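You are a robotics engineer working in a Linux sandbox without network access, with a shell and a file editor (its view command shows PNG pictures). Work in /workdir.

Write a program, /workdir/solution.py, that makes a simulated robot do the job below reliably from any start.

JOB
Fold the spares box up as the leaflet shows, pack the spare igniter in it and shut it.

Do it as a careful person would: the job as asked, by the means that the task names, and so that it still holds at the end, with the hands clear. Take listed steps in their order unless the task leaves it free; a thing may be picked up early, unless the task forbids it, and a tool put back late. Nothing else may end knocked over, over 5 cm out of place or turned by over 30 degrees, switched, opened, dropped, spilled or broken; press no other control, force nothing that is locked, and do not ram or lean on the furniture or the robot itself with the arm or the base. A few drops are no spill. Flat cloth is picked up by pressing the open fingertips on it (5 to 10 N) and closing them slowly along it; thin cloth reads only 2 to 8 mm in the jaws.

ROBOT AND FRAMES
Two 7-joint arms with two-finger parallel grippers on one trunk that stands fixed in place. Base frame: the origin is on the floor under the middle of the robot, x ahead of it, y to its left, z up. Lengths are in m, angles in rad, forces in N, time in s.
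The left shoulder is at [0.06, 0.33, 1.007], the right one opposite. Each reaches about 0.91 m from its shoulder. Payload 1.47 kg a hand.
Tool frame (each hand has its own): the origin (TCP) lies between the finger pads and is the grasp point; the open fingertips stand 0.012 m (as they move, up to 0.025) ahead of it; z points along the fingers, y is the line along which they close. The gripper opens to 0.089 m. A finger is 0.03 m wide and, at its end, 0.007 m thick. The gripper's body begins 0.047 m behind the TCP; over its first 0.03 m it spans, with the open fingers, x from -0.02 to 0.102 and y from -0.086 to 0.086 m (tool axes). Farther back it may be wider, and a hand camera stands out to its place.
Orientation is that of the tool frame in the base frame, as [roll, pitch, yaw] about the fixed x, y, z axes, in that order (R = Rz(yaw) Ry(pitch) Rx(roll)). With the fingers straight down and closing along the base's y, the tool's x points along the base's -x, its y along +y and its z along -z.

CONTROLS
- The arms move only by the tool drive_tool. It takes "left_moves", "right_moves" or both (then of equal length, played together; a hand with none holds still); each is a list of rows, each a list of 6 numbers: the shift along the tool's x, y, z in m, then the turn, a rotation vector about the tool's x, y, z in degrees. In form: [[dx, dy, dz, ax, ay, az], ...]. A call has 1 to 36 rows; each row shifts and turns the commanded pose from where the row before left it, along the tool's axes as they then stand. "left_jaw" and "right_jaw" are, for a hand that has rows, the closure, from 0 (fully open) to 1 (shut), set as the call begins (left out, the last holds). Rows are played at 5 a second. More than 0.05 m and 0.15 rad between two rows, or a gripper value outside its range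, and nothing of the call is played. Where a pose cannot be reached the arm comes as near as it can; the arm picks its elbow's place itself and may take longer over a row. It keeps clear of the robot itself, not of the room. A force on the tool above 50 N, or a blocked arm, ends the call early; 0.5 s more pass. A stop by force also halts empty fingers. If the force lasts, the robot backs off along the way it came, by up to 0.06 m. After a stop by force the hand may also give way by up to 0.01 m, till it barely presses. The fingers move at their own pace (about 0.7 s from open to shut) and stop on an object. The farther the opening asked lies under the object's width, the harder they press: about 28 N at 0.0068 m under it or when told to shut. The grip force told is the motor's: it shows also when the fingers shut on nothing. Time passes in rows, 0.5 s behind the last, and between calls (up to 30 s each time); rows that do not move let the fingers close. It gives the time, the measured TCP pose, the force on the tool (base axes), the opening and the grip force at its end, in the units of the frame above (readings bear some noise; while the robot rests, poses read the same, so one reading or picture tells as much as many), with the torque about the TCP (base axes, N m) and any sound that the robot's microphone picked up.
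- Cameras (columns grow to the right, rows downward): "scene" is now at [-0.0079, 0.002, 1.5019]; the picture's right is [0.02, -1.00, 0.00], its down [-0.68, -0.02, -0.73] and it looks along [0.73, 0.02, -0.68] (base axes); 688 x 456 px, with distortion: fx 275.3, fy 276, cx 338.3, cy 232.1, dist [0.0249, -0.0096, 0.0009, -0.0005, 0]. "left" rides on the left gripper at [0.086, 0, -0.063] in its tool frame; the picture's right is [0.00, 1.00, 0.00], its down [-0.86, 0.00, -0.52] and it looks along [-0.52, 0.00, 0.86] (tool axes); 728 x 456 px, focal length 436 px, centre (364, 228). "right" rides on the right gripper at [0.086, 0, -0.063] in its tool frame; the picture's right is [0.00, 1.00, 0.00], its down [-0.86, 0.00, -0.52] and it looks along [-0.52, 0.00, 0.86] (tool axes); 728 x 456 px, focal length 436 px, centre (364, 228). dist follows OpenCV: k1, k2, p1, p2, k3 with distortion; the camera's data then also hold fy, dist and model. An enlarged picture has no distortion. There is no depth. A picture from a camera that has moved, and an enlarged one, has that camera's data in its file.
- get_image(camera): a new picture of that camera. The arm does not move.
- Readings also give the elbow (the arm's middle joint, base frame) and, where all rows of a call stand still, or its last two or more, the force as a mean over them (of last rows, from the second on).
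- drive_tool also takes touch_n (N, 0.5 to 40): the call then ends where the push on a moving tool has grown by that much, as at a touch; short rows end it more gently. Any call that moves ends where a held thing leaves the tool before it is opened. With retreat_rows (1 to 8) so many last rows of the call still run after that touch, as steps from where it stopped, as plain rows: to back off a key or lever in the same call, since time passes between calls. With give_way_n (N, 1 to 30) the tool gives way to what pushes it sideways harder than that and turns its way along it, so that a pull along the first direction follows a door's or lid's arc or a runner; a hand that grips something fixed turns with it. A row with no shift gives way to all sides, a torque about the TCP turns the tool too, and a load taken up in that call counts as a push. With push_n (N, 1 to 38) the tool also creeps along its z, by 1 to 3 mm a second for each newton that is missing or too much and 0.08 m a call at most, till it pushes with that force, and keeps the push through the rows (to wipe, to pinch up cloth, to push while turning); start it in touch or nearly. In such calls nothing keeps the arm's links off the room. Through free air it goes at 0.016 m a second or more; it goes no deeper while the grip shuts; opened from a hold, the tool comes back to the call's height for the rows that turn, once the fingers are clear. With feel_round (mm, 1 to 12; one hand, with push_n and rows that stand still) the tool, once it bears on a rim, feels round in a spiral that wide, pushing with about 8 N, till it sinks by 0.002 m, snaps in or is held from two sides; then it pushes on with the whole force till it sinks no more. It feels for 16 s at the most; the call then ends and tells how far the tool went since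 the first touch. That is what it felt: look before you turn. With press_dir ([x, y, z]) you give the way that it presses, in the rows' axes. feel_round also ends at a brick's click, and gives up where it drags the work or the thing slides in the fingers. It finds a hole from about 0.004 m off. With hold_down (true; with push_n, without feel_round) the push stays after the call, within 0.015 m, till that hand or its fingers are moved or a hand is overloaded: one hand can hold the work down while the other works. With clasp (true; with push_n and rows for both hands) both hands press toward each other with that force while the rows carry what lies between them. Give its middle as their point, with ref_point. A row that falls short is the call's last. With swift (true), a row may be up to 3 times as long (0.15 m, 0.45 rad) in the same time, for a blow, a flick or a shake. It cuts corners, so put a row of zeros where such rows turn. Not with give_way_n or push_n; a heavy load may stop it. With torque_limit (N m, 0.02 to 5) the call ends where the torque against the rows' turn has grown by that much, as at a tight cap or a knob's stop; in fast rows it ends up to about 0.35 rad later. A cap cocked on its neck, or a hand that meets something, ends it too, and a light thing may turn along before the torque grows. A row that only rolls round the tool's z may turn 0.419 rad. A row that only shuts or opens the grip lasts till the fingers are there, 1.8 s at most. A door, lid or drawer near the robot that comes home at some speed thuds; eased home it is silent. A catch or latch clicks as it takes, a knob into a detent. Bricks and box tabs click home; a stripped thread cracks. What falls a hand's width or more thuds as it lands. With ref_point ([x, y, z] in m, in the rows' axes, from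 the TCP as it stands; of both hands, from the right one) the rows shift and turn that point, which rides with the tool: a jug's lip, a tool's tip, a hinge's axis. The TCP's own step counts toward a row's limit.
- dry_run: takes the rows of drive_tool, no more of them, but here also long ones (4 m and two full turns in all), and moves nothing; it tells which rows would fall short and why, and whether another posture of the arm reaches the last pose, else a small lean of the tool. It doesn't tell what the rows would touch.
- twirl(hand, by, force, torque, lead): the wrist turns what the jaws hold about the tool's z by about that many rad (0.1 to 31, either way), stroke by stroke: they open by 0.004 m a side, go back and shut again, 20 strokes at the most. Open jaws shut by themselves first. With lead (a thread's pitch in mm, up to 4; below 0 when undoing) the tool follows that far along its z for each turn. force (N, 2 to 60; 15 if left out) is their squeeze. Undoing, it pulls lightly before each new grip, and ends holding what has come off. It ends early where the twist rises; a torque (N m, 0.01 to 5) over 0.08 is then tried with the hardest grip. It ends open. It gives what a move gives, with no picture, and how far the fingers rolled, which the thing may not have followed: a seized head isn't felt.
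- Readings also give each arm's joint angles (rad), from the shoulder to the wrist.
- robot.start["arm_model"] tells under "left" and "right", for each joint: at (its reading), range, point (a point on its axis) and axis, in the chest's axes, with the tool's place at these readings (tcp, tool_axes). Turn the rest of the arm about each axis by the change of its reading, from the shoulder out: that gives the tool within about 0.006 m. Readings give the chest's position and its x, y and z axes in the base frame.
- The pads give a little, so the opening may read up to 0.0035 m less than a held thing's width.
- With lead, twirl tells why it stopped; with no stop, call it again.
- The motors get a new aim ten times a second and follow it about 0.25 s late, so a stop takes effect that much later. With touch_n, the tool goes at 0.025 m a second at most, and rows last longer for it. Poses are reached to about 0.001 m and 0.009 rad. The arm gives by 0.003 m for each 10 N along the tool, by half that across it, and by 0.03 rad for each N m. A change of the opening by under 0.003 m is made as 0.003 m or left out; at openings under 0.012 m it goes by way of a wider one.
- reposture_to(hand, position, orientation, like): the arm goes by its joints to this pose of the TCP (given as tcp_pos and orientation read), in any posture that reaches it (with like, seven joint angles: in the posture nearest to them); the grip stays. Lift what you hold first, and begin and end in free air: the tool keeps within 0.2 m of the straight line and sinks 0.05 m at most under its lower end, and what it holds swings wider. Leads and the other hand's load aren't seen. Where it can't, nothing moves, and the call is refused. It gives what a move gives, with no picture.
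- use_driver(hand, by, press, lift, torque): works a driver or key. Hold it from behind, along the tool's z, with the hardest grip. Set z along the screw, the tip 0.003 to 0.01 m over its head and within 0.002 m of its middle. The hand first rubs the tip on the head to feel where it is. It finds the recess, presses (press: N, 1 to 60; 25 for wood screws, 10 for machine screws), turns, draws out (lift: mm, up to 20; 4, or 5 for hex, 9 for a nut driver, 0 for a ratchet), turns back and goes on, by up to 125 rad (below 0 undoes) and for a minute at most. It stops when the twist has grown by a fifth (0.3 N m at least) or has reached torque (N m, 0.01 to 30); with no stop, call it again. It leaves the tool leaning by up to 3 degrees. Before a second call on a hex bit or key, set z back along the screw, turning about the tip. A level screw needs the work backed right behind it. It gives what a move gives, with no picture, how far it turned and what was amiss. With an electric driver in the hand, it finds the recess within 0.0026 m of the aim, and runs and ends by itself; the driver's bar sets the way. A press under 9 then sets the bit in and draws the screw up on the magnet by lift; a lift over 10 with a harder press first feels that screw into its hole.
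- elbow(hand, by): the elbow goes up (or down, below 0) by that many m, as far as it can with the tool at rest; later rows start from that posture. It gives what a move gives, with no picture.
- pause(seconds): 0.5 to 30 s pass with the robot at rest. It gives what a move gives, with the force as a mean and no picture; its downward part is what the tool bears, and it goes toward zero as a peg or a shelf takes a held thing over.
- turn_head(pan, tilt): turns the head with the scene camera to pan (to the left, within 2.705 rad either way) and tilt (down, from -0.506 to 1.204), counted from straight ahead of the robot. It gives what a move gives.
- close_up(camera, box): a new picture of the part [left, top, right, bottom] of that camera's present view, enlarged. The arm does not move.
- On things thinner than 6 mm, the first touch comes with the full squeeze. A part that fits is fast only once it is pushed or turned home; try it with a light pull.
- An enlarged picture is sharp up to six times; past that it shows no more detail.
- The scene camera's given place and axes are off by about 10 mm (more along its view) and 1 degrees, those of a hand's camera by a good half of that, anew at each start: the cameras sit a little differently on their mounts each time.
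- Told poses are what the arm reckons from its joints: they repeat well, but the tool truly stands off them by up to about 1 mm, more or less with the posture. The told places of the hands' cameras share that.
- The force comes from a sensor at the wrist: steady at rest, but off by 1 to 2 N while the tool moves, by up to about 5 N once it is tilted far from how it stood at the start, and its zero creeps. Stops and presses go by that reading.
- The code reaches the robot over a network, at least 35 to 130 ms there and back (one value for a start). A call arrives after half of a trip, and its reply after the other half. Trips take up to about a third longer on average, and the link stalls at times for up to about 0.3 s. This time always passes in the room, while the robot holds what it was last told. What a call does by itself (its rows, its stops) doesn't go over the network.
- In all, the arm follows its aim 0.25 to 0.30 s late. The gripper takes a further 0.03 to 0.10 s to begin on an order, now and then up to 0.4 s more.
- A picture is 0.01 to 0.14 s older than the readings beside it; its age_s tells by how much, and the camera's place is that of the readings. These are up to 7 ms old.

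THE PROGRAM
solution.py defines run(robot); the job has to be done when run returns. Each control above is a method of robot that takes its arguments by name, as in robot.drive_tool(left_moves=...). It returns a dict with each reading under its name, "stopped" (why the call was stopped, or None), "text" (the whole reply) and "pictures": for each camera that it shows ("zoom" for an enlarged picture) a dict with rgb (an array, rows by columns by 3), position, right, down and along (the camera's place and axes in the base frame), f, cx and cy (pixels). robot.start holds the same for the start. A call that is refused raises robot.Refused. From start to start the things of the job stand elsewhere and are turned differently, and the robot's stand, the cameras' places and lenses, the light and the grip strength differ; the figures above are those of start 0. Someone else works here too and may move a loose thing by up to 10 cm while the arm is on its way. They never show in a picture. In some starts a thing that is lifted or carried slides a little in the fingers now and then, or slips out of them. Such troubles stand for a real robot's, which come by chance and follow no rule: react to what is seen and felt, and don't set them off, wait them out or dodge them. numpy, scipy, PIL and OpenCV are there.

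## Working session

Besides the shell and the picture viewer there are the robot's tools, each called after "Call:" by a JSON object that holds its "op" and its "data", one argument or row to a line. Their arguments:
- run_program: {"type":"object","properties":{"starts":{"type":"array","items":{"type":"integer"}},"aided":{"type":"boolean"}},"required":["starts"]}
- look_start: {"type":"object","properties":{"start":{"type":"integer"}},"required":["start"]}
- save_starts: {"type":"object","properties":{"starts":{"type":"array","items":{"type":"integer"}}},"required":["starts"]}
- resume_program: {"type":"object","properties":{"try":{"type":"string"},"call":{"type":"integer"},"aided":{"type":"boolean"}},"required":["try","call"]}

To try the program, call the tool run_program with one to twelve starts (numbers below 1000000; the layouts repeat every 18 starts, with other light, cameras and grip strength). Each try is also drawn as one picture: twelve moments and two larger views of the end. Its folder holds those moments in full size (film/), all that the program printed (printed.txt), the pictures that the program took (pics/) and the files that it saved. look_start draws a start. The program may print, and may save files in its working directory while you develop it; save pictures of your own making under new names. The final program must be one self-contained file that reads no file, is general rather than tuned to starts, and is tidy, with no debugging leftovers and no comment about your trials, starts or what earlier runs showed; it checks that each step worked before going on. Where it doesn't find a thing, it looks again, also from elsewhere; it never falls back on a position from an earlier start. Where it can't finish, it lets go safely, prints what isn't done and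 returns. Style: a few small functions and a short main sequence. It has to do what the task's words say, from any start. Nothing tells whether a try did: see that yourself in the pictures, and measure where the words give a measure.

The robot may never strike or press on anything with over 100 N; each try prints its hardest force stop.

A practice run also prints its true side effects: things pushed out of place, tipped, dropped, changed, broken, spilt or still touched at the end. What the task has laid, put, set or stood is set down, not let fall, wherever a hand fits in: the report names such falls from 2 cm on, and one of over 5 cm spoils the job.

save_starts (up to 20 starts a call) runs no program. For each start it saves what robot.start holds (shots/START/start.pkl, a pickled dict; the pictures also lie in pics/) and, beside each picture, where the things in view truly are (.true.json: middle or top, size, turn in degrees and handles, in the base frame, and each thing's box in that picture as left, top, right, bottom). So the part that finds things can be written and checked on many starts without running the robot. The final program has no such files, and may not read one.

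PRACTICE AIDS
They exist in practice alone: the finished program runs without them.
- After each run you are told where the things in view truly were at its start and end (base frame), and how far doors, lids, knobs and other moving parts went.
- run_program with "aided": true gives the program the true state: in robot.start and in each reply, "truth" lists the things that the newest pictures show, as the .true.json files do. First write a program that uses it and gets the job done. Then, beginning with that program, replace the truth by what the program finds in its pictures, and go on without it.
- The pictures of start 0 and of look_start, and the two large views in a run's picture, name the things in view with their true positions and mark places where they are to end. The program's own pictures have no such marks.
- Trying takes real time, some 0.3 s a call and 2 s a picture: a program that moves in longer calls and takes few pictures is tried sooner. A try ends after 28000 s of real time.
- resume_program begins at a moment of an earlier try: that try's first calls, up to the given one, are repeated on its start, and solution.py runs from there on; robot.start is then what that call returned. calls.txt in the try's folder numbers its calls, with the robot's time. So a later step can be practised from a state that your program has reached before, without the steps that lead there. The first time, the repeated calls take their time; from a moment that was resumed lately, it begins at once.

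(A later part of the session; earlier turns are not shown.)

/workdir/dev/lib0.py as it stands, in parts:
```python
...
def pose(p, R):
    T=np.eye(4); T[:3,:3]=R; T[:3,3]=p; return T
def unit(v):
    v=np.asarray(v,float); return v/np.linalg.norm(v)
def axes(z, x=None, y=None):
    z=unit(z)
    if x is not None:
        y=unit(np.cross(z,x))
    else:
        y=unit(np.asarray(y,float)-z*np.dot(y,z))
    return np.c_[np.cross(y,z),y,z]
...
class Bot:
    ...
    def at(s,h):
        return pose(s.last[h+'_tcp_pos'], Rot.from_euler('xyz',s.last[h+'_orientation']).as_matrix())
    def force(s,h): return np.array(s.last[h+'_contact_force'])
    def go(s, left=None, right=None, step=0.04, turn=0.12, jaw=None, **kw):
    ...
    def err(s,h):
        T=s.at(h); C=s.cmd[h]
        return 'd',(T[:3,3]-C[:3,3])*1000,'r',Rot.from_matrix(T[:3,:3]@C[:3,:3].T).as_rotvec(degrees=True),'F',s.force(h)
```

View /workdir/pics/t.png

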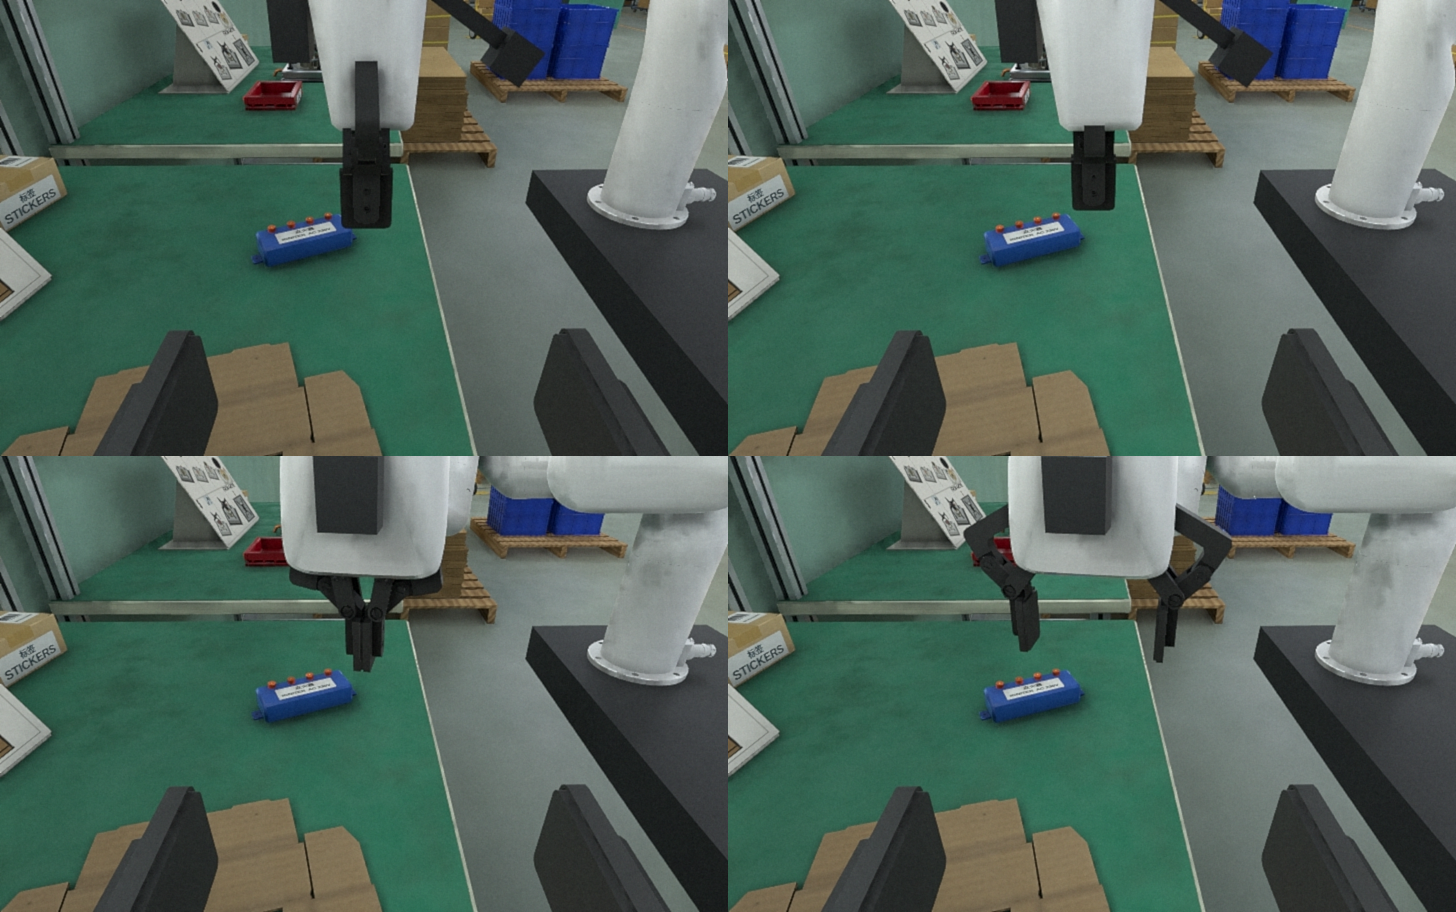

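```bash
cd /workdir; cat > dev/kin.py <<'E'
class Arm:
    def __init__(s, model, chest):
        s.at=np.array(model['at']); s.rng=np.array(model['range']); s.pt=np.array(model['point'])+chest; s.ax=np.array([unit(a) for a in model['axis']])
        s.T0=pose(np.array(model['tcp'])+chest, Rot.from_matrix(np.array(model['tool_axes']).T).as_matrix())
    def fk(s,q):
        T=np.eye(4); P=[];A=[]
        for i in range(7):
            P.append(T[:3,:3]@s.pt[i]+T[:3,3]); A.append(T[:3,:3]@s.ax[i])
            R=cv2.Rodrigues(s.ax[i]*(q[i]-s.at[i]))[0]; T=T@pose(s.pt[i]-R@s.pt[i],R)
        return T@s.T0,np.array(P),np.array(A)
    def ik(s,T,q,pull=None,n=60):
        q=np.array(q,float)
        for _ in range(n):
            F,P,A=s.fk(q)
            e=np.r_[T[:3,3]-F[:3,3],0.3*cv2.Rodrigues(T[:3,:3]@F[:3,:3].T)[0].ravel()]
            J=np.r_[np.cross(A,F[:3,3]-P).T,0.3*A.T]
            Ji=J.T@np.linalg.inv(J@J.T+1e-4*np.eye(6)); dq=Ji@e
            if pull is not None: dq+=(np.eye(7)-Ji@J)@(0.3*(pull-q))
            dq*=min(1,0.4/max(np.abs(dq).max(),1e-9))
            q=np.clip(q+dq,s.rng[:,0]+0.03,s.rng[:,1]-0.03)
            if np.abs(dq).max()<1e-4: break
        return q,np.linalg.norm(e)
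E
cat > dev/t1.py <<'E'
exec(open('dev/lib0.py').read()); exec(open('dev/kin.py').read())
import pickle
for s in range(18):
    st=pickle.load(open(f'shots/{s}/start.pkl','rb'))
    print(s,st['left_tcp_pos'],st['left_joint angles'],st['right_tcp_pos'],st['right_joint angles'],st['chest position'],st['head pan, tilt'])
st=pickle.load(open(f'shots/0/start.pkl','rb'))
for h in('left','right'):
    a=Arm(st['arm_model'][h],np.array(st['chest position']))
    T,P,A=a.fk(np.zeros(7)); print(T,P,A,sep='\n')
E
python3 dev/t1.py
```

```text
0 [0.318, 0.6364, 1.0253] [-0.524, -0.276, -0.309, 2.143, -0.086, 1.264, 2.346] [0.3836, -0.5656, 1.06] [-0.771, -0.271, 0.124, 2.053, 0.031, 1.358, 2.48] [0.0, 0.0002, 1.007] [0.023, 0.747]
1 [0.4696, 0.2541, 0.9805] [1.524, -0.546, -1.147, 2.173, -0.524, 1.257, -2.527] [0.4484, -0.1171, 1.0206] [0.646, -0.12, -0.136, 2.016, -0.017, 1.243, -2.625] [-0.0001, -0.0, 1.0069] [0.021, 0.906]
2 [0.4351, 0.1578, 1.042] [0.698, -0.232, -0.239, 2.061, -0.056, 1.306, -2.662] [0.4267, -0.2951, 1.0503] [1.089, -0.574, -0.768, 2.157, -0.391, 1.431, -2.677] [-0.0, -0.0001, 1.0071] [-0.199, 1.028]
3 [0.439, 0.1466, 0.9931] [0.693, -0.183, -0.227, 2.155, -0.045, 1.164, -2.653] [0.4422, -0.677, 1.0258] [-0.262, 0.145, -0.515, 1.717, 0.075, 1.299, 2.351] [-0.0, -0.0001, 1.007] [0.028, 0.946]
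4 [0.4484, 0.4586, 1.0027] [-1.187, -0.325, 0.773, 2.168, 0.239, 1.218, 2.62] [0.5234, -0.0456, 1.0364] [0.204, 0.243, 0.403, 1.56, -0.096, 1.36, -2.525] [0.0, 0.0001, 1.007] [0.086, 0.96]
5 [0.4694, 0.2552, 0.9986] [1.511, -0.553, -1.114, 2.135, -0.511, 1.309, -2.532] [0.539, -0.1734, 0.976] [-0.93, 0.719, 1.595, 1.836, -0.735, 1.389, -2.306] [0.0, 0.0002, 1.0069] [-0.073, 0.709]
6 [0.451, 0.1045, 1.0358] [0.49, -0.094, 0.031, 1.948, 0.002, 1.288, -2.62] [0.4553, -0.2623, 0.9938] [1.627, -0.812, -1.117, 2.168, -0.719, 1.445, -2.358] [-0.0001, 0.0001, 1.007] [-0.113, 0.913]
7 [0.4843, 0.2906, 1.0824] [1.504, -0.532, -1.087, 1.876, -0.469, 1.538, -2.644] [0.5047, -0.5926, 0.9762] [0.072, 0.183, -0.653, 1.833, 0.12, 1.164, 2.52] [-0.0002, 0.0, 1.0071] [0.07, 0.853]
8 [0.4913, 0.2096, 0.9803] [1.834, -0.578, -1.328, 2.059, -0.585, 1.292, -2.409] [0.4292, -0.173, 1.0077] [1.438, -0.433, -0.89, 2.175, -0.349, 1.269, -2.438] [-0.0001, 0.0001, 1.0069] [-0.19, 0.965]
9 [0.4484, 0.1142, 1.006] [0.555, -0.106, -0.045, 2.046, -0.005, 1.203, -2.63] [0.4695, -0.387, 0.9761] [-1.038, -0.291, 0.827, 2.213, 0.234, 1.138, 2.81] [-0.0001, 0.0, 1.0069] [-0.279, 0.871]
10 [0.4265, 0.3647, 1.015] [1.211, -0.813, -0.963, 2.224, -0.644, 1.484, -2.644] [0.4559, -0.0791, 0.9917] [0.466, -0.017, 0.098, 1.99, 0.002, 1.171, -2.578] [-0.0001, -0.0002, 1.0069] [-0.003, 0.935]
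11 [0.5707, 0.3433, 0.9751] [1.918, -0.895, -1.471, 1.791, -0.892, 1.51, -2.559] [0.3944, -0.5506, 1.0704] [-0.986, -0.286, 0.344, 2.019, 0.096, 1.391, 2.47] [0.0001, -0.0001, 1.007] [0.154, 0.953]
12 [0.381, 0.2623, 1.0823] [0.796, -0.574, -0.426, 2.178, -0.227, 1.497, -2.693] [0.5163, -0.572, 0.9882] [-0.096, 0.154, -0.421, 1.808, 0.068, 1.194, 2.606] [0.0002, -0.0001, 1.007] [0.295, 0.888]
13 [0.4391, 0.1458, 1.0619] [0.74, -0.204, -0.258, 1.977, -0.052, 1.361, -2.642] [0.4645, -0.2802, 1.015] [1.218, -0.431, -0.937, 2.133, -0.358, 1.293, -2.71] [-0.0001, 0.0001, 1.0068] [-0.168, 0.885]
14 [0.4368, 0.1529, 1.0395] [0.698, -0.22, -0.234, 2.058, -0.052, 1.297, -2.656] [0.5839, -0.2648, 0.979] [-1.004, 0.686, 1.475, 1.733, -0.696, 1.386, -2.545] [0.0001, -0.0002, 1.0069] [0.145, 0.902]
15 [0.4307, 0.1697, 1.0371] [0.689, -0.262, -0.25, 2.103, -0.066, 1.295, -2.674] [0.5443, -0.3041, 0.9902] [1.826, -0.56, -1.508, 1.901, -0.579, 1.325, -2.653] [-0.0, 0.0001, 1.007] [-0.024, 1.033]
16 [0.4157, 0.2033, 1.0804] [0.658, -0.354, -0.258, 2.058, -0.089, 1.428, -2.712] [0.5772, -0.2387, 0.987] [-0.97, 0.696, 1.511, 1.73, -0.705, 1.41, -2.487] [0.0, -0.0001, 1.0071] [-0.002, 0.902]
17 [0.3959, 0.2407, 1.0832] [1.049, -0.559, -0.579, 2.122, -0.298, 1.504, -2.58] [0.4598, -0.0555, 1.0097] [0.511, 0.028, 0.091, 1.885, -0.002, 1.229, -2.534] [0.0, 0.0001, 1.0071] [0.0, 0.949]
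[[-1.     -0.0002 -0.     -0.0411]
 [ 0.0002 -1.     -0.      0.3301]
 [-0.     -0.      1.      1.8893]
 [ 0.      0.      0.      1.    ]]
[[ 0.06    0.3302  1.007 ]
 [ 0.06    0.3302  1.007 ]
 [ 0.06    0.3302  1.3   ]
 [ 0.1125  0.3302  1.3   ]
 [ 0.0349  0.3302  1.6425]
 [ 0.0349  0.3302  1.6425]
 [-0.041   0.3301  1.7395]]
[[ 0.      0.     -1.    ]
 [-0.      1.      0.    ]
 [-0.     -0.     -1.    ]
 [ 0.      1.      0.    ]
 [-0.0001  0.     -1.    ]
 [ 0.0001  1.      0.0001]
 [ 0.      0.     -1.    ]]
[[-1.     -0.0003  0.     -0.0411]
 [ 0.0003 -1.     -0.     -0.3297]
 [ 0.     -0.      1.      1.8895]
 [ 0.      0.      0.      1.    ]]
[[ 0.06   -0.3298  1.007 ]
 [ 0.06   -0.3298  1.007 ]
 [ 0.06   -0.3298  1.3   ]
 [ 0.1124 -0.3298  1.3   ]
 [ 0.0349 -0.3298  1.6426]
 [ 0.0349 -0.3298  1.6426]
 [-0.0411 -0.3298  1.7397]]
[[ 0.      0.      1.    ]
 [ 0.0001  1.      0.    ]
 [-0.      0.      1.    ]
 [ 0.0001  1.      0.    ]
 [ 0.      0.      1.    ]
 [ 0.0001  1.     -0.    ]
 [ 0.     -0.      1.    ]]
```

```bash
cd /workdir; cat > dev/h.py <<'E'
import builtins
_log=open('log.txt','w')
def print(*a):
    builtins.print(*a,file=_log); _log.flush()
SH={'back wall':'BW','lid':'LID','right back ear':'rbe','left back ear':'lbe','right front ear':'rfe','left front ear':'lfe','right lid wing':'rw','left lid wing':'lw','right side':'RS','left side':'LS','lid flap':'flap','front wall':'FW','wall top':'WT','inner wall':'IW'}
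def truth(r): return {t['name'].replace('spares box ',''):t for t in r['truth']}
def ang(r):
    t=truth(r); b=t.get('spares box',{})
    return ' '.join(f"{v}={t[k]['now']:.0f}" for k,v in SH.items() if k in t and abs(t[k]['now'])>0.5)+f" | {b.get('centre')} {b.get('yaw')} {b.get('tilt')}"+(' SND '+str(r.get('sound')) if 'sound' in r else '')
def true_box(r):
    t=truth(r); M={'back wall':(0,.0665),'lid':(0,.115),'lid flap':(0,.238),'front wall':(0,-.0665),'wall top':(0,-.115),'inner wall':(0,-.121),'left side':(-.0865,0),'right side':(.0865,0),'spares box':(0,0)}
    ks=[k for k in M if k in t]
    A=np.array([M[k] for k in ks]);B=np.array([t[k].get('pivot',t[k]['centre'])[:2] for k in ks])
    a=(A-A.mean(0))@[1,1j]; b=(B-B.mean(0))@[1,1j]; y=np.angle((b*a.conj()).sum())
    R=Rot.from_euler('z',y).as_matrix()
    return pose(np.r_[B.mean(0)-R[:2,:2]@A.mean(0),0.74],R)
TIP=0.025
def tool(B,p,z,x=None,y=None,tip=TIP):
    R=axes(z,x,y); return B@pose(np.array(p)-tip*R[:,2],R)
def tipof(b,B,h,tip=TIP):
    T=np.linalg.inv(B)@b.at(h); return (T[:3,3]+tip*T[:3,2])*1000
def up(T,d):
    T=T.copy(); T[2,3]+=d; return T
def repost(b,h,T):
    a=Arm(b.r.start['arm_model'][h],np.array(b.r.start['chest position'])); best=None
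    for j7 in(-2,0,2):
      for j1 in (0.6,):
        q,e=a.ik(T,[j1,0,0,1.8,0,1.2,j7],pull=np.array([j1,0,0,1.8,0,1.2,0]))
        c=e*1000+np.abs(q[[2,4,6]]).sum()
        if best is None or c<best[0]: best=(c,q)
    b.last=b.r.reposture_to(hand=h,position=T[:3,3].tolist(),orientation=Rot.from_matrix(T[:3,:3]).as_euler('xyz').tolist(),like=best[1].tolist())
    b.cmd[h]=T; print('repost',h,best[1],b.last[h+'_joint angles'],b.err(h))
from numpy import sin,cos,radians as rad
E
cat > dev/mk.sh <<'E'
#!/bin/bash
cd /workdir; cat dev/lib0.py dev/kin.py dev/h.py $1 > solution.py; python3 -m py_compile solution.py
E
chmod +x dev/mk.sh
cat > dev/e1.py <<'E'
def run(robot):
    b=Bot(robot); B=true_box(robot.start); print(B)
    H=tool(B,[0,0.04,0.003],[0,-0.5,-1],x=[0,1,0])
    repost(b,'left',up(H,0.15))
    lean=rad(4)
    z=[sin(lean),0,-cos(lean)]
    P=tool(B,[-0.150,-0.02,0.0],z,x=[0,-1,0])
    repost(b,'right',up(P,0.15))
    b.go(left=up(H,0.02),right=up(P,0.02),jaw={'left':1,'right':1})
    b.go(left=up(H,-0.01),touch_n=3,step=0.005); print(b.last['text'],tipof(b,B,'left'))
    b.go(left=[b.cmd['left']]*5,push_n=10,hold_down=True); print(b.last['text'],tipof(b,B,'left'))
    b.go(right=up(P,-0.01),touch_n=2,step=0.002); print(tipof(b,B,'right'),b.force('right'))
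    for i in range(4):
        b.go(right=up(b.cmd['right'],0.0003)); print(tipof(b,B,'right'),b.force('right'))
        if b.force('right')[2]<0.7: break
    z0=tipof(b,B,'right')[2]/1000
    b.go(right=tool(B,[-0.135,-0.02,z0],z,x=[0,-1,0]),touch_n=3,step=0.002); print(tipof(b,B,'right'),b.force('right'),ang(b.last))
    x0=tipof(b,B,'right')[0]/1000
    robot.get_image(camera='right')
    for a in (2,4,6,9,12,16,20,25,30,40):
        a=rad(a)
        b.go(right=tool(B,[x0+0.048*(1-cos(a))+0.03*a*a,-0.02,z0+0.048*sin(a)],z,x=[0,-1,0]),step=0.003); print(tipof(b,B,'right'),b.force('right'),b.force('left'),ang(b.last))
    robot.get_image(camera='right')
    robot.get_image(camera='scene')
E
dev/mk.sh dev/e1.py
```

```text
(no output)
```

Call:
{"op": "run_program", "data": {
  "starts": [8],
  "aided": true
}}

```text
start 8: the program ran to its end; ended at 31 s after 21 calls; force stops 0; side effects: spares is still touched; picture: runs/004_start8/film.png
truly, at the start (base frame, m): spares box middle [0.561, 0.11, 0.741], turned 14.0 degrees; spare igniter middle [0.523, -0.232, 0.756], turned -156.0 degrees; spares box inside top [0.56, 0.111, 0.743], turned 14.0 degrees; spares box back wall middle [0.539, 0.198, 0.741], turned to -0.0 degrees (shut 90.0, open 0.0); spares box left back ear middle [0.432, 0.171, 0.741], turned to 0.0 degrees (shut 90.0, open 0.0); spares box lid middle [0.519, 0.281, 0.741], turned to -0.0 degrees (shut 90.0, open 0.0); spares box left lid wing middle [0.421, 0.26, 0.741], turned to 0.0 degrees (shut 90.0, open 0.0); spares box left side middle [0.453, 0.083, 0.741], turned to 0.0 degrees (shut 90.0, open 0.0); spares box lid flap middle [0.499, 0.36, 0.741], turned to 0.0 degrees (shut 90.0, open 0.0); spares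 box right back ear middle [0.646, 0.224, 0.741], turned to 0.0 degrees (shut 90.0, open 0.0); spares box right lid wing middle [0.615, 0.308, 0.741], turned to 0.0 degrees (shut 90.0, open 0.0); spares box right side middle [0.668, 0.136, 0.741], turned to 0.0 degrees (shut 90.0, open 0.0); spares box front wall middle [0.582, 0.022, 0.741], turned to -0.0 degrees (shut 90.0, open 0.0); spares box left front ear middle [0.475, -0.006, 0.741], turned to -0.0 degrees (shut 90.0, open 0.0); spares box wall top middle [0.589, -0.005, 0.741], turned to -0.0 degrees (shut 90.0, open 0.0); spares box inner wall middle [0.595, -0.031, 0.741], turned to 0.0 degrees (shut 90.0, open 0.0)
truly, at the end (base frame, m): spares box middle [0.564, 0.108, 0.741], turned 14.0 degrees; spare igniter middle [0.523, -0.232, 0.756], turned -156.0 degrees; spares box inside top [0.563, 0.11, 0.743], turned 14.0 degrees; spares box back wall middle [0.542, 0.196, 0.741], turned to 0.1 degrees (shut 90.0, open 0.0); spares box left side middle [0.456, 0.081, 0.741], turned to 0.0 degrees (shut 90.0, open 0.0); spares box left front ear middle [0.479, -0.008, 0.742], turned to -0.0 degrees (shut 90.0, open 0.0); spares box left back ear middle [0.435, 0.169, 0.742], turned to 0.1 degrees (shut 90.0, open 0.0); spares box right back ear middle [0.65, 0.222, 0.742], turned to 0.0 degrees (shut 90.0, open 0.0); spares box right side middle [0.671, 0.134, 0.742], turned to 0.0 degrees (shut 90.0, open 0.0); spares box lid middle [0.522, 0.279, 0.742], turned to -0.1 degrees (shut 90.0, open 0.0); spares box front wall middle [0.586, 0.02, 0.742], turned to -0.0 degrees (shut 90.0, open 0.0); spares box wall top middle [0.592, -0.007, 0.742], turned to -0.0 degrees (shut 90.0, open 0.0); spares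 box left lid wing middle [0.424, 0.258, 0.742], turned to -0.0 degrees (shut 90.0, open 0.0); spares box right lid wing middle [0.618, 0.306, 0.742], turned to 0.0 degrees (shut 90.0, open 0.0); spares box inner wall middle [0.598, -0.033, 0.742], turned to -0.0 degrees (shut 90.0, open 0.0); spares box right front ear middle [0.693, 0.045, 0.742], turned to -0.0 degrees (shut 90.0, open 0.0)
truly, parts that move: spares box back wall turns from 90 (shut) to 0 (open) degrees: -0 at the start, -0 to 0.1 on the way, 0.1 at the end; spares box left back ear turns from 90 (shut) to 0 (open) degrees: 0 at the start, 0 to 0.1 on the way, 0.1 at the end; spares box lid turns from 90 (shut) to 0 (open) degrees: -0 at the start, -0.1 to -0 on the way, -0.1 at the end; spares box left lid wing turns from 90 (shut) to 0 (open) degrees: 0 at the start, 0 to 0 on the way, -0 at the end; spares box left side turns from 90 (shut) to 0 (open) degrees: 0 at the start, 0 to 0 on the way, 0 at the end; spares box lid flap turns from 90 (shut) to 0 (open) degrees: 0 at the start, 0 to 0 on the way, 0 at the end; spares box right back ear turns from 90 (shut) to 0 (open) degrees: 0 at the start, 0 to 0 on the way, 0 at the end; spares box right lid wing turns from 90 (shut) to 0 (open) degrees: 0 at the start, 0 to 0 on the way, 0 at the end
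```

```bash
cd /workdir; d=$(ls -d runs/* | tail -1); echo $d; cat $d/log.txt | grep -v -E "^(left|right)_(torque|elbow|grasp|orient)|chest|head pan"; cat $d/printed.txt | tail -5
```

```text
runs/004_start8
[[ 0.9709 -0.2395  0.      0.5609]
 [ 0.2395  0.9709  0.      0.1095]
 [ 0.      0.      1.      0.74  ]
 [ 0.      0.      0.      1.    ]]
repost left [ 0.4365  0.1078 -0.2387  2.151   0.649   0.7858  1.5696] [0.539, 0.112, -0.346, 2.152, 0.667, 0.792, 1.555] ('d', array([-0.0352,  0.1193, -0.5607]), 'r', array([-0.1236, -0.0617, -0.0194]), 'F', array([0.4, 0. , 0.4]))
repost right [ 0.9123  0.1939 -0.0844  1.9718 -0.0272  0.919   2.1741] [0.937, 0.195, -0.11, 1.97, -0.028, 0.922, 2.176] ('d', array([ 0.0492, -0.2348,  0.0609]), 'r', array([-0.2812, -0.0562, -0.058 ]), 'F', array([0. , 0.1, 0.1]))
STOP stopped in row 5 (left hand): the force on the tool changed by as much as was asked; the commanded pose now lies on the row's line, as far along as the tool got
t: 14.1
left_tcp_pos: [0.5486, 0.1594, 0.7714]
left_contact_force: [0.5, -0.1, 0.8]
left_opening: 0.0
left_joint angles: [0.358, 0.415, -0.113, 2.173, 0.995, 0.545, 1.21]
right_tcp_pos: [0.4179, 0.0534, 0.785]
right_contact_force: [-0.2, 0.1, 0.0]
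right_opening: 0.0
right_joint angles: [0.92, 0.417, -0.093, 2.08, 0.003, 0.588, 2.162]
left joints allow a turn about the tool's z of: [5.76, -1.92]
stopped in row 5 (left hand): the force on the tool changed by as much as was asked; the commanded pose now lies on the row's line, as far along as the tool got [ 0.0277 40.2135  9.0433]
t: 15.7
left_tcp_pos: [0.5507, 0.1575, 0.7706]
left_contact_force: [-2.7, 2.2, 10.0]
left_mean force: [-2.38, 2.04, 8.73]
left_still pressing with: 10
left_opening: 0.0
left_joint angles: [0.361, 0.422, -0.112, 2.164, 0.995, 0.541, 1.213]
right_tcp_pos: [0.4177, 0.0534, 0.7851]
right_contact_force: [-0.2, 0.2, 0.1]
right_mean force: [-0.09, 0.09, 0.04]
right_opening: 0.0
right_joint angles: [0.92, 0.417, -0.093, 2.08, 0.003, 0.588, 2.162]
left joints allow a turn about the tool's z of: [5.76, -1.92]
STOP stopped in row 12 (right hand): the force on the tool changed by as much as was asked; the commanded pose now lies on the row's line, as far along as the tool got
[-150.7171  -20.4363   -0.3412] [ 0.3 -0.3  0.3]
[-150.6692  -20.2172   -0.3411] [ 0.2 -0.2 -0.1]
STOP stopped in row 8 (right hand): the force on the tool changed by as much as was asked; the commanded pose now lies on the row's line, as far along as the tool got
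[-137.864   -19.7394    1.0607] [1.  0.5 1.5]  | [0.564, 0.108, 0.741] 14.0 0
[-138.5204  -19.7177   -0.2428] [0.3 0.1 0.4] [-2.   1.9  9.6]  | [0.564, 0.108, 0.741] 14.0 0
[-138.6906  -19.5727    1.8572] [-0.1  0.  -0.1] [-2.   1.9  9.6]  | [0.564, 0.108, 0.741] 14.0 0
[-137.8155  -20.2005    3.0572] [0.2 0.2 0.2] [-1.9  1.8  9.6]  | [0.564, 0.108, 0.741] 14.0 0
[-136.9683  -19.6885    5.4572] [0.2 0.  0.2] [-1.8  1.7  9.4]  | [0.564, 0.108, 0.741] 14.0 0
[-136.1902  -20.2924    7.4572] [ 0.1 -0.1 -0.4] [-1.8  1.8  9.3]  | [0.564, 0.108, 0.741] 14.0 0
[-134.5423  -19.8749   11.8572] [-0.1  0.4 -0.2] [-1.5  1.6  9.2]  | [0.564, 0.108, 0.741] 14.0 0
[-131.6561  -19.8657   15.0572] [0.  0.3 0. ] [-1.6  1.8  9.6]  | [0.564, 0.108, 0.741] 14.0 0
[-128.3085  -20.0734   18.2572] [0.3 0.1 0.1] [-1.7  1.6  9.3]  | [0.564, 0.108, 0.741] 14.0 0
[-123.8715  -19.6228   22.0572] [ 0.1 -0.1  0.3] [-1.5  1.8  9.2]  | [0.564, 0.108, 0.741] 14.0 0
[-113.0065  -19.4185   28.9572] [-0.1 -0.1  0.2] [-1.7  1.5  9.5]  | [0.564, 0.108, 0.741] 14.0 0
```

```bash
cd /workdir; cat > dev/mont.py <<'E'
import sys,glob
from PIL import Image,ImageDraw
# usage: mont.py run pattern [cols] [scale] [first] [last]
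d=sorted(glob.glob('/workdir/runs/*'))[-1] if sys.argv[1]=='-' else glob.glob(f'/workdir/runs/{sys.argv[1]}*')[0]
fs=sorted(f for p in sys.argv[2].split(',') for f in glob.glob(f'{d}/{p}') if '/000_' not in f)
cols=int(sys.argv[3]) if len(sys.argv)>3 else 2
sc=float(sys.argv[4]) if len(sys.argv)>4 else 1
if len(sys.argv)>5: fs=fs[int(sys.argv[5]):int(sys.argv[6]) if len(sys.argv)>6 else None]
ims=[Image.open(f).convert('RGB') for f in fs]
w=int(max(i.size[0] for i in ims)*sc);h=int(max(i.size[1] for i in ims)*sc)
o=Image.new('RGB',(w*cols,h*((len(ims)+cols-1)//cols)))
for k,(i,f) in enumerate(zip(ims,fs)):
    i=i.resize((int(i.size[0]*sc),int(i.size[1]*sc)),Image.LANCZOS); ImageDraw.Draw(i).text((3,3),f.split('/')[-1],fill=(255,255,0))
    o.paste(i,((k%cols)*w,(k//cols)*h))
o.save('/workdir/pics/t.png'); print(len(fs),o.size)
E
python3 dev/mont.py - 'pics/*.png' 2 0.8
```

```text
3 (1164, 728)
```

View /workdir/pics/t.png

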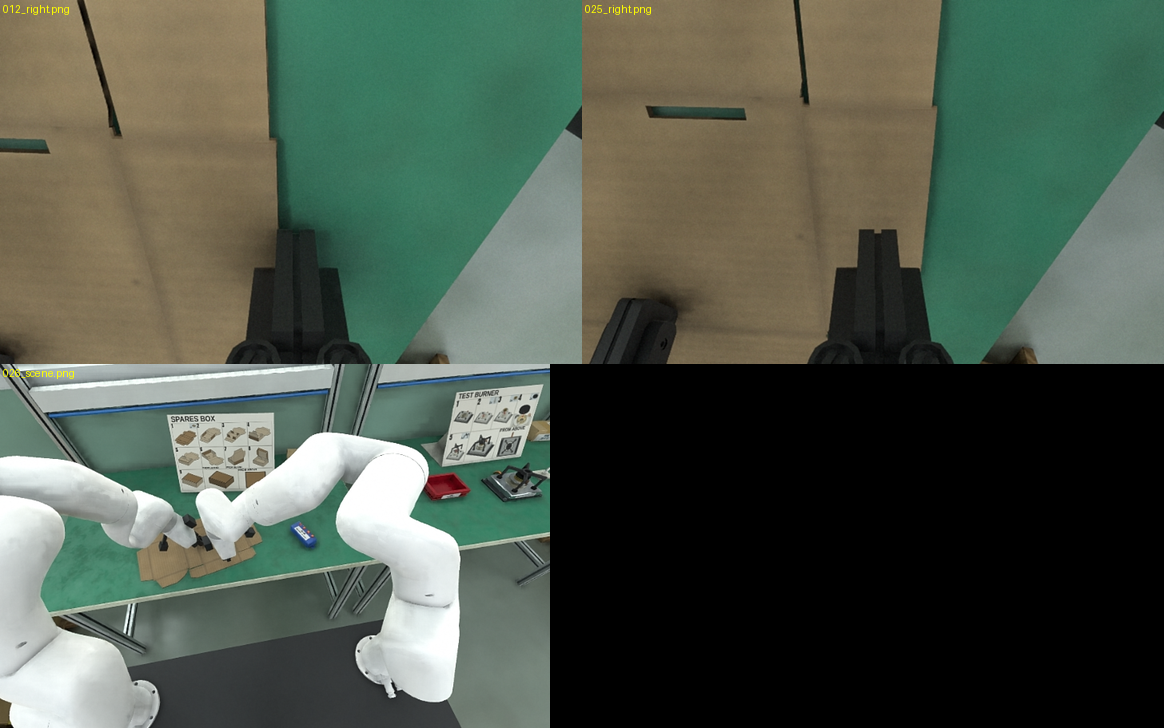

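```bash
cd /workdir; cat > dev/e1.py <<'E'
def pd(b,h,v): return (b.cmd[h][:3,:3].T@unit(v)).tolist()
def run(robot):
    b=Bot(robot); B=true_box(robot.start); print(B)
    H=tool(B,[0,0.04,0.003],[0,-0.4,-1],x=[0,1,0])
    repost(b,'left',up(H,0.15))
    lean=rad(4)
    z=[sin(lean),0,-cos(lean)]
    P=tool(B,[-0.150,-0.02,0.0],z,x=[0,-1,0])
    repost(b,'right',up(P,0.15))
    b.go(left=up(H,0.02),right=up(P,0.02),jaw={'left':1,'right':1})
    b.go(left=up(H,-0.01),touch_n=3,step=0.005); print(tipof(b,B,'left'))
    b.go(left=[b.cmd['left']]*5,push_n=15,hold_down=True,press_dir=pd(b,'left',[0,0,-1])); print(b.force('left'),tipof(b,B,'left'),ang(b.last))
    b.go(right=up(P,-0.01),touch_n=2,step=0.002); print(tipof(b,B,'right'),b.force('right'))
    z0=tipof(b,B,'right')[2]/1000
    b.go(right=tool(B,[-0.13,-0.02,z0+0.0003],z,x=[0,-1,0]),touch_n=3,step=0.002); print(tipof(b,B,'right'),b.force('right'),ang(b.last))
    b.go(right=[b.cmd['right']]*3,push_n=4,press_dir=pd(b,'right',B[:3,0])); print(tipof(b,B,'right'),b.force('right'),ang(b.last))
    for k in range(5):
        b.go(right=up(b.cmd['right'],0.004),step=0.001,push_n=4,press_dir=pd(b,'right',B[:3,0])); print(tipof(b,B,'right'),b.force('right'),b.force('left'),ang(b.last))
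    robot.get_image(camera='right')
    robot.get_image(camera='left')
E
dev/mk.sh dev/e1.py; cat > dev/lg.sh <<'E'
#!/bin/bash
cd /workdir; d=$(ls -d runs/* | tail -${1:-1}); for x in $d; do echo $x; cat $x/log.txt | sed -e 's/; the commanded pose now lies.*got//' -e 's/the force on the tool changed by as much as was asked/touch/' | grep -v -E "^(left|right)_(torque|elbow|grasp|orient)|chest|head pan"; cat $x/printed.txt | tail -8; done
E
chmod +x dev/lg.sh
```

```text
(no output)
```

Call:
{"op": "run_program", "data": {
  "starts": [8],
  "aided": true
}}

```text
start 8: the program ran to its end; ended at 29 s after 15 calls; force stops 0; side effects: spares is still touched; picture: runs/005_start8/film.png
truly, at the start (base frame, m): spares box middle [0.561, 0.11, 0.741], turned 14.0 degrees; spare igniter middle [0.523, -0.232, 0.756], turned -156.0 degrees; spares box inside top [0.56, 0.111, 0.743], turned 14.0 degrees; spares box back wall middle [0.539, 0.198, 0.741], turned to -0.0 degrees (shut 90.0, open 0.0); spares box left back ear middle [0.432, 0.171, 0.741], turned to 0.0 degrees (shut 90.0, open 0.0); spares box lid middle [0.519, 0.281, 0.741], turned to -0.0 degrees (shut 90.0, open 0.0); spares box left lid wing middle [0.421, 0.26, 0.741], turned to 0.0 degrees (shut 90.0, open 0.0); spares box left side middle [0.453, 0.083, 0.741], turned to 0.0 degrees (shut 90.0, open 0.0); spares box lid flap middle [0.499, 0.36, 0.741], turned to 0.0 degrees (shut 90.0, open 0.0); spares box right back ear middle [0.646, 0.224, 0.741], turned to 0.0 degrees (shut 90.0, open 0.0); spares box right lid wing middle [0.615, 0.308, 0.741], turned to 0.0 degrees (shut 90.0, open 0.0); spares box right side middle [0.668, 0.136, 0.741], turned to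 0.0 degrees (shut 90.0, open 0.0); spares box front wall middle [0.582, 0.022, 0.741], turned to -0.0 degrees (shut 90.0, open 0.0); spares box left front ear middle [0.475, -0.006, 0.741], turned to -0.0 degrees (shut 90.0, open 0.0); spares box wall top middle [0.589, -0.005, 0.741], turned to -0.0 degrees (shut 90.0, open 0.0); spares box inner wall middle [0.595, -0.031, 0.741], turned to 0.0 degrees (shut 90.0, open 0.0)
truly, at the end (base frame, m): spares box middle [0.563, 0.109, 0.741], turned 14.0 degrees; spare igniter middle [0.523, -0.232, 0.756], turned -156.0 degrees; spares box inside top [0.563, 0.111, 0.743], turned 14.0 degrees; spares box left side middle [0.456, 0.083, 0.741], turned to 0.1 degrees (shut 90.0, open 0.0); spares box back wall middle [0.541, 0.197, 0.741], turned to 0.1 degrees (shut 90.0, open 0.0); spares box left front ear middle [0.478, -0.007, 0.742], turned to 0.0 degrees (shut 90.0, open 0.0); spares box left back ear middle [0.434, 0.17, 0.742], turned to 0.1 degrees (shut 90.0, open 0.0); spares box right back ear middle [0.649, 0.223, 0.742], turned to 0.1 degrees (shut 90.0, open 0.0); spares box right side middle [0.671, 0.136, 0.742], turned to 0.1 degrees (shut 90.0, open 0.0); spares box lid middle [0.521, 0.28, 0.742], turned to -0.1 degrees (shut 90.0, open 0.0); spares box front wall middle [0.585, 0.021, 0.742], turned to 0.0 degrees (shut 90.0, open 0.0); spares box wall top middle [0.591, -0.006, 0.742], turned to -0.0 degrees (shut 90.0, open 0.0); spares box left lid wing middle [0.423, 0.259, 0.742], turned to -0.0 degrees (shut 90.0, open 0.0); spares box right lid wing middle [0.617, 0.307, 0.742], turned to -0.0 degrees (shut 90.0, open 0.0); spares box inner wall middle [0.598, -0.032, 0.742], turned to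 -0.0 degrees (shut 90.0, open 0.0); spares box right front ear middle [0.693, 0.046, 0.742], turned to -0.0 degrees (shut 90.0, open 0.0)
truly, parts that move: spares box back wall turns from 90 (shut) to 0 (open) degrees: -0 at the start, -0 to 0.1 on the way, 0.1 at the end; spares box left back ear turns from 90 (shut) to 0 (open) degrees: 0 at the start, 0 to 0.1 on the way, 0.1 at the end; spares box lid turns from 90 (shut) to 0 (open) degrees: -0 at the start, -0.1 to -0 on the way, -0.1 at the end; spares box left lid wing turns from 90 (shut) to 0 (open) degrees: 0 at the start, 0 to 0 on the way, -0 at the end; spares box left side turns from 90 (shut) to 0 (open) degrees: 0 at the start, 0 to 0.1 on the way, 0.1 at the end; spares box lid flap turns from 90 (shut) to 0 (open) degrees: 0 at the start, 0 to 0 on the way, 0 at the end; spares box right back ear turns from 90 (shut) to 0 (open) degrees: 0 at the start, 0 to 0.1 on the way, 0.1 at the end; spares box right lid wing turns from 90 (shut) to 0 (open) degrees: 0 at the start, 0 to 0 on the way, -0 at the end
```

```bash
cd /workdir; dev/lg.sh; python3 dev/mont.py - 'pics/*.png' 2 0.8
```

```text
runs/005_start8
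[[ 0.9709 -0.2395  0.      0.5609]
 [ 0.2395  0.9709  0.      0.1095]
 [ 0.      0.      1.      0.74  ]
 [ 0.      0.      0.      1.    ]]
repost left [ 0.4692  0.1177 -0.2464  2.1205  0.5242  0.7992  1.6892] [0.534, 0.119, -0.312, 2.121, 0.531, 0.801, 1.684] ('d', array([ 0.0109, -0.4402, -0.0119]), 'r', array([ 0.104 , -0.0618, -0.1154]), 'F', array([ 0.3, -0.1,  0.3]))
repost right [ 0.9123  0.1939 -0.0844  1.9718 -0.0272  0.919   2.1741] [0.958, 0.194, -0.131, 1.976, -0.019, 0.916, 2.171] ('d', array([-0.4508,  0.1652,  0.1609]), 'r', array([ 0.0244, -0.099 , -0.058 ]), 'F', array([0.2, 0. , 0.1]))
STOP stopped in row 5 (left hand): touch
[ 0.6248 40.3828  7.7745]
[-5.   1.4 15.3] [ 1.5796 39.6337  6.8746]  | [0.563, 0.109, 0.741] 14.0 0
STOP stopped in row 12 (right hand): touch
[-150.6461  -20.3847   -0.3446] [0.2 0.  0.1]
STOP stopped in row 9 (right hand): touch
[-136.6277  -19.1051    1.6642] [1.  0.4 2.6]  | [0.563, 0.109, 0.741] 14.0 0
[-134.5703  -18.7317    1.6572] [-1.7 -0.2  4.1]  | [0.563, 0.109, 0.741] 14.0 0
[-131.0496  -19.8874    3.6573] [-0.1  0.3  0. ] [-3.3  0.9 14.4]  | [0.563, 0.109, 0.741] 14.0 0
[-124.3808  -19.5752    7.8573] [0. 0. 0.] [-3.4  1.1 14.7]  | [0.563, 0.109, 0.741] 14.0 0
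[-117.4447  -19.4319   12.3573] [-0.2  0.3 -0.2] [-3.1  0.8 14.3]  | [0.563, 0.109, 0.741] 14.0 0
[-111.1867  -19.8984   16.2555] [ 0.2  0.1 -0.2] [-3.2  1.1 14.3]  | [0.563, 0.109, 0.741] 14.0 0
[-103.4741  -19.5817   20.1573] [ 0.1  0.3 -0.1] [-3.   0.9 14.3]  | [0.563, 0.109, 0.741] 14.0 0
2 (1164, 364)
```

```bash
cd /workdir; cat >> dev/h.py <<'E'
def pd(b,h,v): return (b.cmd[h][:3,:3].T@unit(v)).tolist()
def proj(pic,p):
    d=np.array(p)-pic['position']; z=d@pic['along']
    return np.array([pic['cx']+pic['f']*(d@pic['right'])/z, pic['cy']+pic.get('fy',pic['f'])*(d@pic['down'])/z]),z
def zoom(b,cam,p,size):
    pic=b.r.get_image(camera=cam)['pictures'][cam]
    (u,v),z=proj(pic,p); w=size/2*pic['f']/z; h=w*456/728
    H,W=pic['rgb'].shape[:2]
    r=b.r.close_up(camera=cam,box=[int(max(u-w,0)),int(max(v-h,0)),int(min(u+w,W)),int(min(v+h,H))]); return r
def campose(eye,at,upv=(0,0,1)):
    al=unit(np.array(at)-eye); ri=unit(np.cross(al,upv)); dn=np.cross(al,ri)
    C=np.c_[[0,1,0],[-0.8563,0,-0.5165],[-0.5165,0,0.8563]]
    R=Rot.from_matrix(np.c_[ri,dn,al]@C.T).as_matrix()
    return pose(np.array(eye)-R@[0.0865,0,-0.063],R)
E
cat > dev/e1.py <<'E'
def run(robot):
    b=Bot(robot)
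    P=pose([0.45,-0.05,0.95],axes([0,0,-1],x=[0,-1,0])); tip=P[:3,3]+[0,0,-0.02]
    repost(b,'right',P)
    repost(b,'left',campose(tip+[0,0.17,0],tip))
    b.go(right=P,jaw={'right':1}); zoom(b,'left',tip+[0,0,0.015],0.1)
    b.go(right=P,jaw={'right':0.7}); zoom(b,'left',tip+[0,0,0.015],0.1); print(b.last['right_opening'])
    b.go(right=P,jaw={'right':0.0}); zoom(b,'left',tip+[0.045,0,0.025],0.1)
    b.go(right=pose([0.45,-0.05,0.95],axes([0,0,-1],x=[1,0,0])),jaw={'right':1}); zoom(b,'left',tip+[0,0,0.015],0.1)
    b.go(left=campose(tip+[0,0.3,0.08],tip+[0,0,0.08]));robot.get_image(camera='left')
    b.go(right=P);robot.get_image(camera='left')
E
dev/mk.sh dev/e1.py
```

```text
(no output)
```

Call:
{"op": "run_program", "data": {
  "starts": [0]
}}

```text
start 0: the program crashed; ended at 3 s after 2 calls; force stops 0; side effects: none; picture: runs/006_start0/film.png
truly, at the start (base frame, m): spares box middle [0.573, 0.169, 0.741], turned 28.0 degrees; spare igniter middle [0.673, -0.118, 0.756], turned 15.0 degrees; spares box inside top [0.573, 0.17, 0.743], turned 28.0 degrees; spares box lid flap middle [0.454, 0.397, 0.741], turned to 0.0 degrees (shut 90.0, open 0.0)
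truly, at the end (base frame, m): spares box middle [0.573, 0.169, 0.741], turned 28.0 degrees; spare igniter middle [0.673, -0.118, 0.756], turned 15.0 degrees; spares box inside top [0.573, 0.17, 0.743], turned 28.0 degrees; spares box left front ear middle [0.518, 0.036, 0.741], turned to -0.0 degrees (shut 90.0, open 0.0); spares box left side middle [0.475, 0.118, 0.741], turned to 0.0 degrees (shut 90.0, open 0.0); spares box inner wall middle [0.641, 0.04, 0.741], turned to 0.0 degrees (shut 90.0, open 0.0); spares box wall top middle [0.628, 0.064, 0.741], turned to -0.0 degrees (shut 90.0, open 0.0); spares box front wall middle [0.615, 0.088, 0.741], turned to -0.0 degrees (shut 90.0, open 0.0); spares box left back ear middle [0.434, 0.198, 0.741], turned to 0.0 degrees (shut 90.0, open 0.0); spares box back wall middle [0.531, 0.249, 0.741], turned to -0.0 degrees (shut 90.0, open 0.0); spares box right front ear middle [0.714, 0.138, 0.741], turned to -0.0 degrees (shut 90.0, open 0.0); spares box left lid wing middle [0.402, 0.281, 0.741], turned to 0.0 degrees (shut 90.0, open 0.0); spares box lid flap middle [0.454, 0.397, 0.741], turned to 0.0 degrees (shut 90.0, open 0.0); spares box right side middle [0.672, 0.22, 0.741], turned to 0.0 degrees (shut 90.0, open 0.0); spares box lid middle [0.492, 0.325, 0.741], turned to -0.0 degrees (shut 90.0, open 0.0); spares box right back ear middle [0.63, 0.3, 0.741], turned to 0.0 degrees (shut 90.0, open 0.0)
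truly, parts that move: spares box lid flap turns from 90 (shut) to 0 (open) degrees: 0 at the start, 0 to 0 on the way, 0 at the end; spares box left front ear turns from 90 (shut) to 0 (open) degrees: -0 at the start, -0 to -0 on the way, -0 at the end; spares box left side turns from 90 (shut) to 0 (open) degrees: 0 at the start, 0 to 0 on the way, 0 at the end; spares box inner wall turns from 90 (shut) to 0 (open) degrees: 0 at the start, 0 to 0 on the way, 0 at the end; spares box wall top turns from 90 (shut) to 0 (open) degrees: -0 at the start, -0 to -0 on the way, -0 at the end; spares box front wall turns from 90 (shut) to 0 (open) degrees: -0 at the start, -0 to -0 on the way, -0 at the end; spares box left back ear turns from 90 (shut) to 0 (open) degrees: 0 at the start, 0 to 0 on the way, 0 at the end; spares box back wall turns from 90 (shut) to 0 (open) degrees: -0 at the start, -0 to -0 on the way, -0 at the end
Traceback (most recent call last):
  File "solution.py", line 126, in run
    repost(b,'left',campose(tip+[0,0.17,0],tip))
    ~~~~~~^^^^^^^^^^^^^^^^^^^^^^^^^^^^^^^^^^^^^^
  File "solution.py", line 105, in repost
    b.last=b.r.reposture_to(hand=h,position=T[:3,3].tolist(),orientation=Rot.from_matrix(T[:3,:3]).as_euler('xyz').tolist(),like=best[1].tolist())
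           ~~~~~~~~~~~~~~~~^^^^^^^^^^^^^^^^^^^^^^^^^^^^^^^^^^^^^^^^^^^^^^^^^^^^^^^^^^^^^^^^^^^^^^^^^^^^^^^^^^^^^^^^^^^^^^^^^^^^^^^^^^^^^^^^^^^^^^^
Refused: it found no way there; nothing moved
```

```bash
cd /workdir; dev/lg.sh; d=$(ls -d runs/* | tail -1); ls $d/pics/*.png; f=$(ls $d/pics/*left.png | tail -2 | sed 's/.*pics/pics/' | paste -sd,); python3 dev/mont.py - "pics/*zoom.png,$f" 2 1; for f in $d/pics/*zoom.json; do cat $f; echo; done
```

```text
runs/006_start0
repost right [ 0.6594  0.0512 -0.0383  2.0311  0.0031  1.0595  2.1898] [0.407, 0.052, 0.22, 2.033, -0.014, 1.056, 2.203] ('d', array([-0.3,  0.3, -0.5]), 'r', array([ 0.0001, -0.0913,  0.1029]), 'F', array([ 0.1, -0.1, -0.1]))
    b.last=b.r.reposture_to(hand=h,position=T[:3,3].tolist(),orientation=Rot.from_matrix(T[:3,:3]).as_euler('xyz').tolist(),like=best[1].tolist())
           ~~~~~~~~~~~~~~~~^^^^^^^^^^^^^^^^^^^^^^^^^^^^^^^^^^^^^^^^^^^^^^^^^^^^^^^^^^^^^^^^^^^^^^^^^^^^^^^^^^^^^^^^^^^^^^^^^^^^^^^^^^^^^^^^^^^^^^^
           ~~~~~~~~~~~~^^
Refused: it found no way there; nothing moved
runs/006_start0/pics/000_left.png
runs/006_start0/pics/000_right.png
runs/006_start0/pics/000_scene.png
Traceback (most recent call last):
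  File "/workdir/dev/mont.py", line 10, in <module>
    w=int(max(i.size[0] for i in ims)*sc);h=int(max(i.size[1] for i in ims)*sc)
          ~~~^^^^^^^^^^^^^^^^^^^^^^^^
ValueError: max() iterable argument is empty
cat: 'runs/006_start0/pics/*zoom.json': No such file or directory
```

View /workdir/pics/t.png

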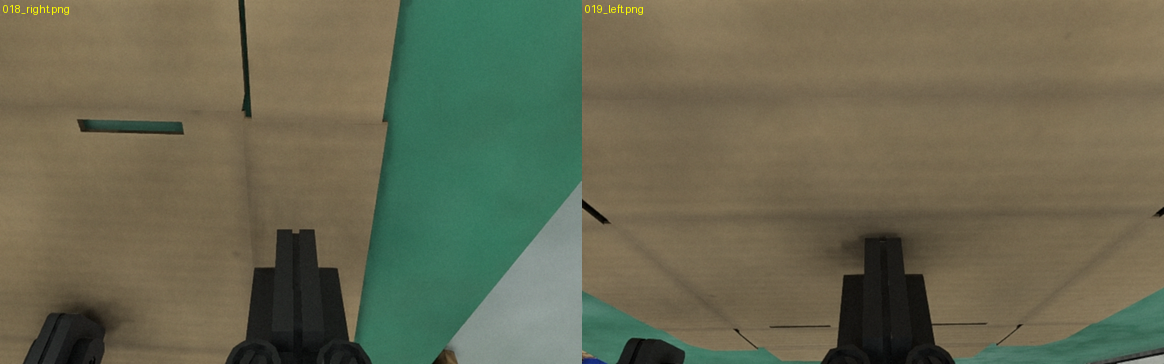

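```bash
cd /workdir; cat > dev/e1.py <<'E'
def run(robot):
    b=Bot(robot)
    v=unit([0,1,0.7]); z=unit([0,0.7,-1])
    P=pose([0.45,-0.05,0.92],axes(z,x=-v)); tip=P[:3,3]+0.02*z
    repost(b,'right',P)
    repost(b,'left',campose(tip+0.19*v,tip))
    b.go(right=P,jaw={'right':1}); zoom(b,'left',tip-0.015*z,0.1)
    b.go(right=P,jaw={'right':0.7}); zoom(b,'left',tip-0.015*z,0.1); print(b.last['right_opening'])
    b.go(right=P,jaw={'right':0.0}); zoom(b,'left',tip+[0.045,0,0]-0.025*z,0.1)
    b.go(right=pose(P[:3,3],axes(z,x=[1,0,0])),jaw={'right':1}); zoom(b,'left',tip-0.015*z,0.1)
    b.go(left=campose(tip+0.33*v-0.08*z,tip-0.08*z));robot.get_image(camera='left')
    b.go(right=P);robot.get_image(camera='left')
E
dev/mk.sh dev/e1.py
```

```text
(no output)
```

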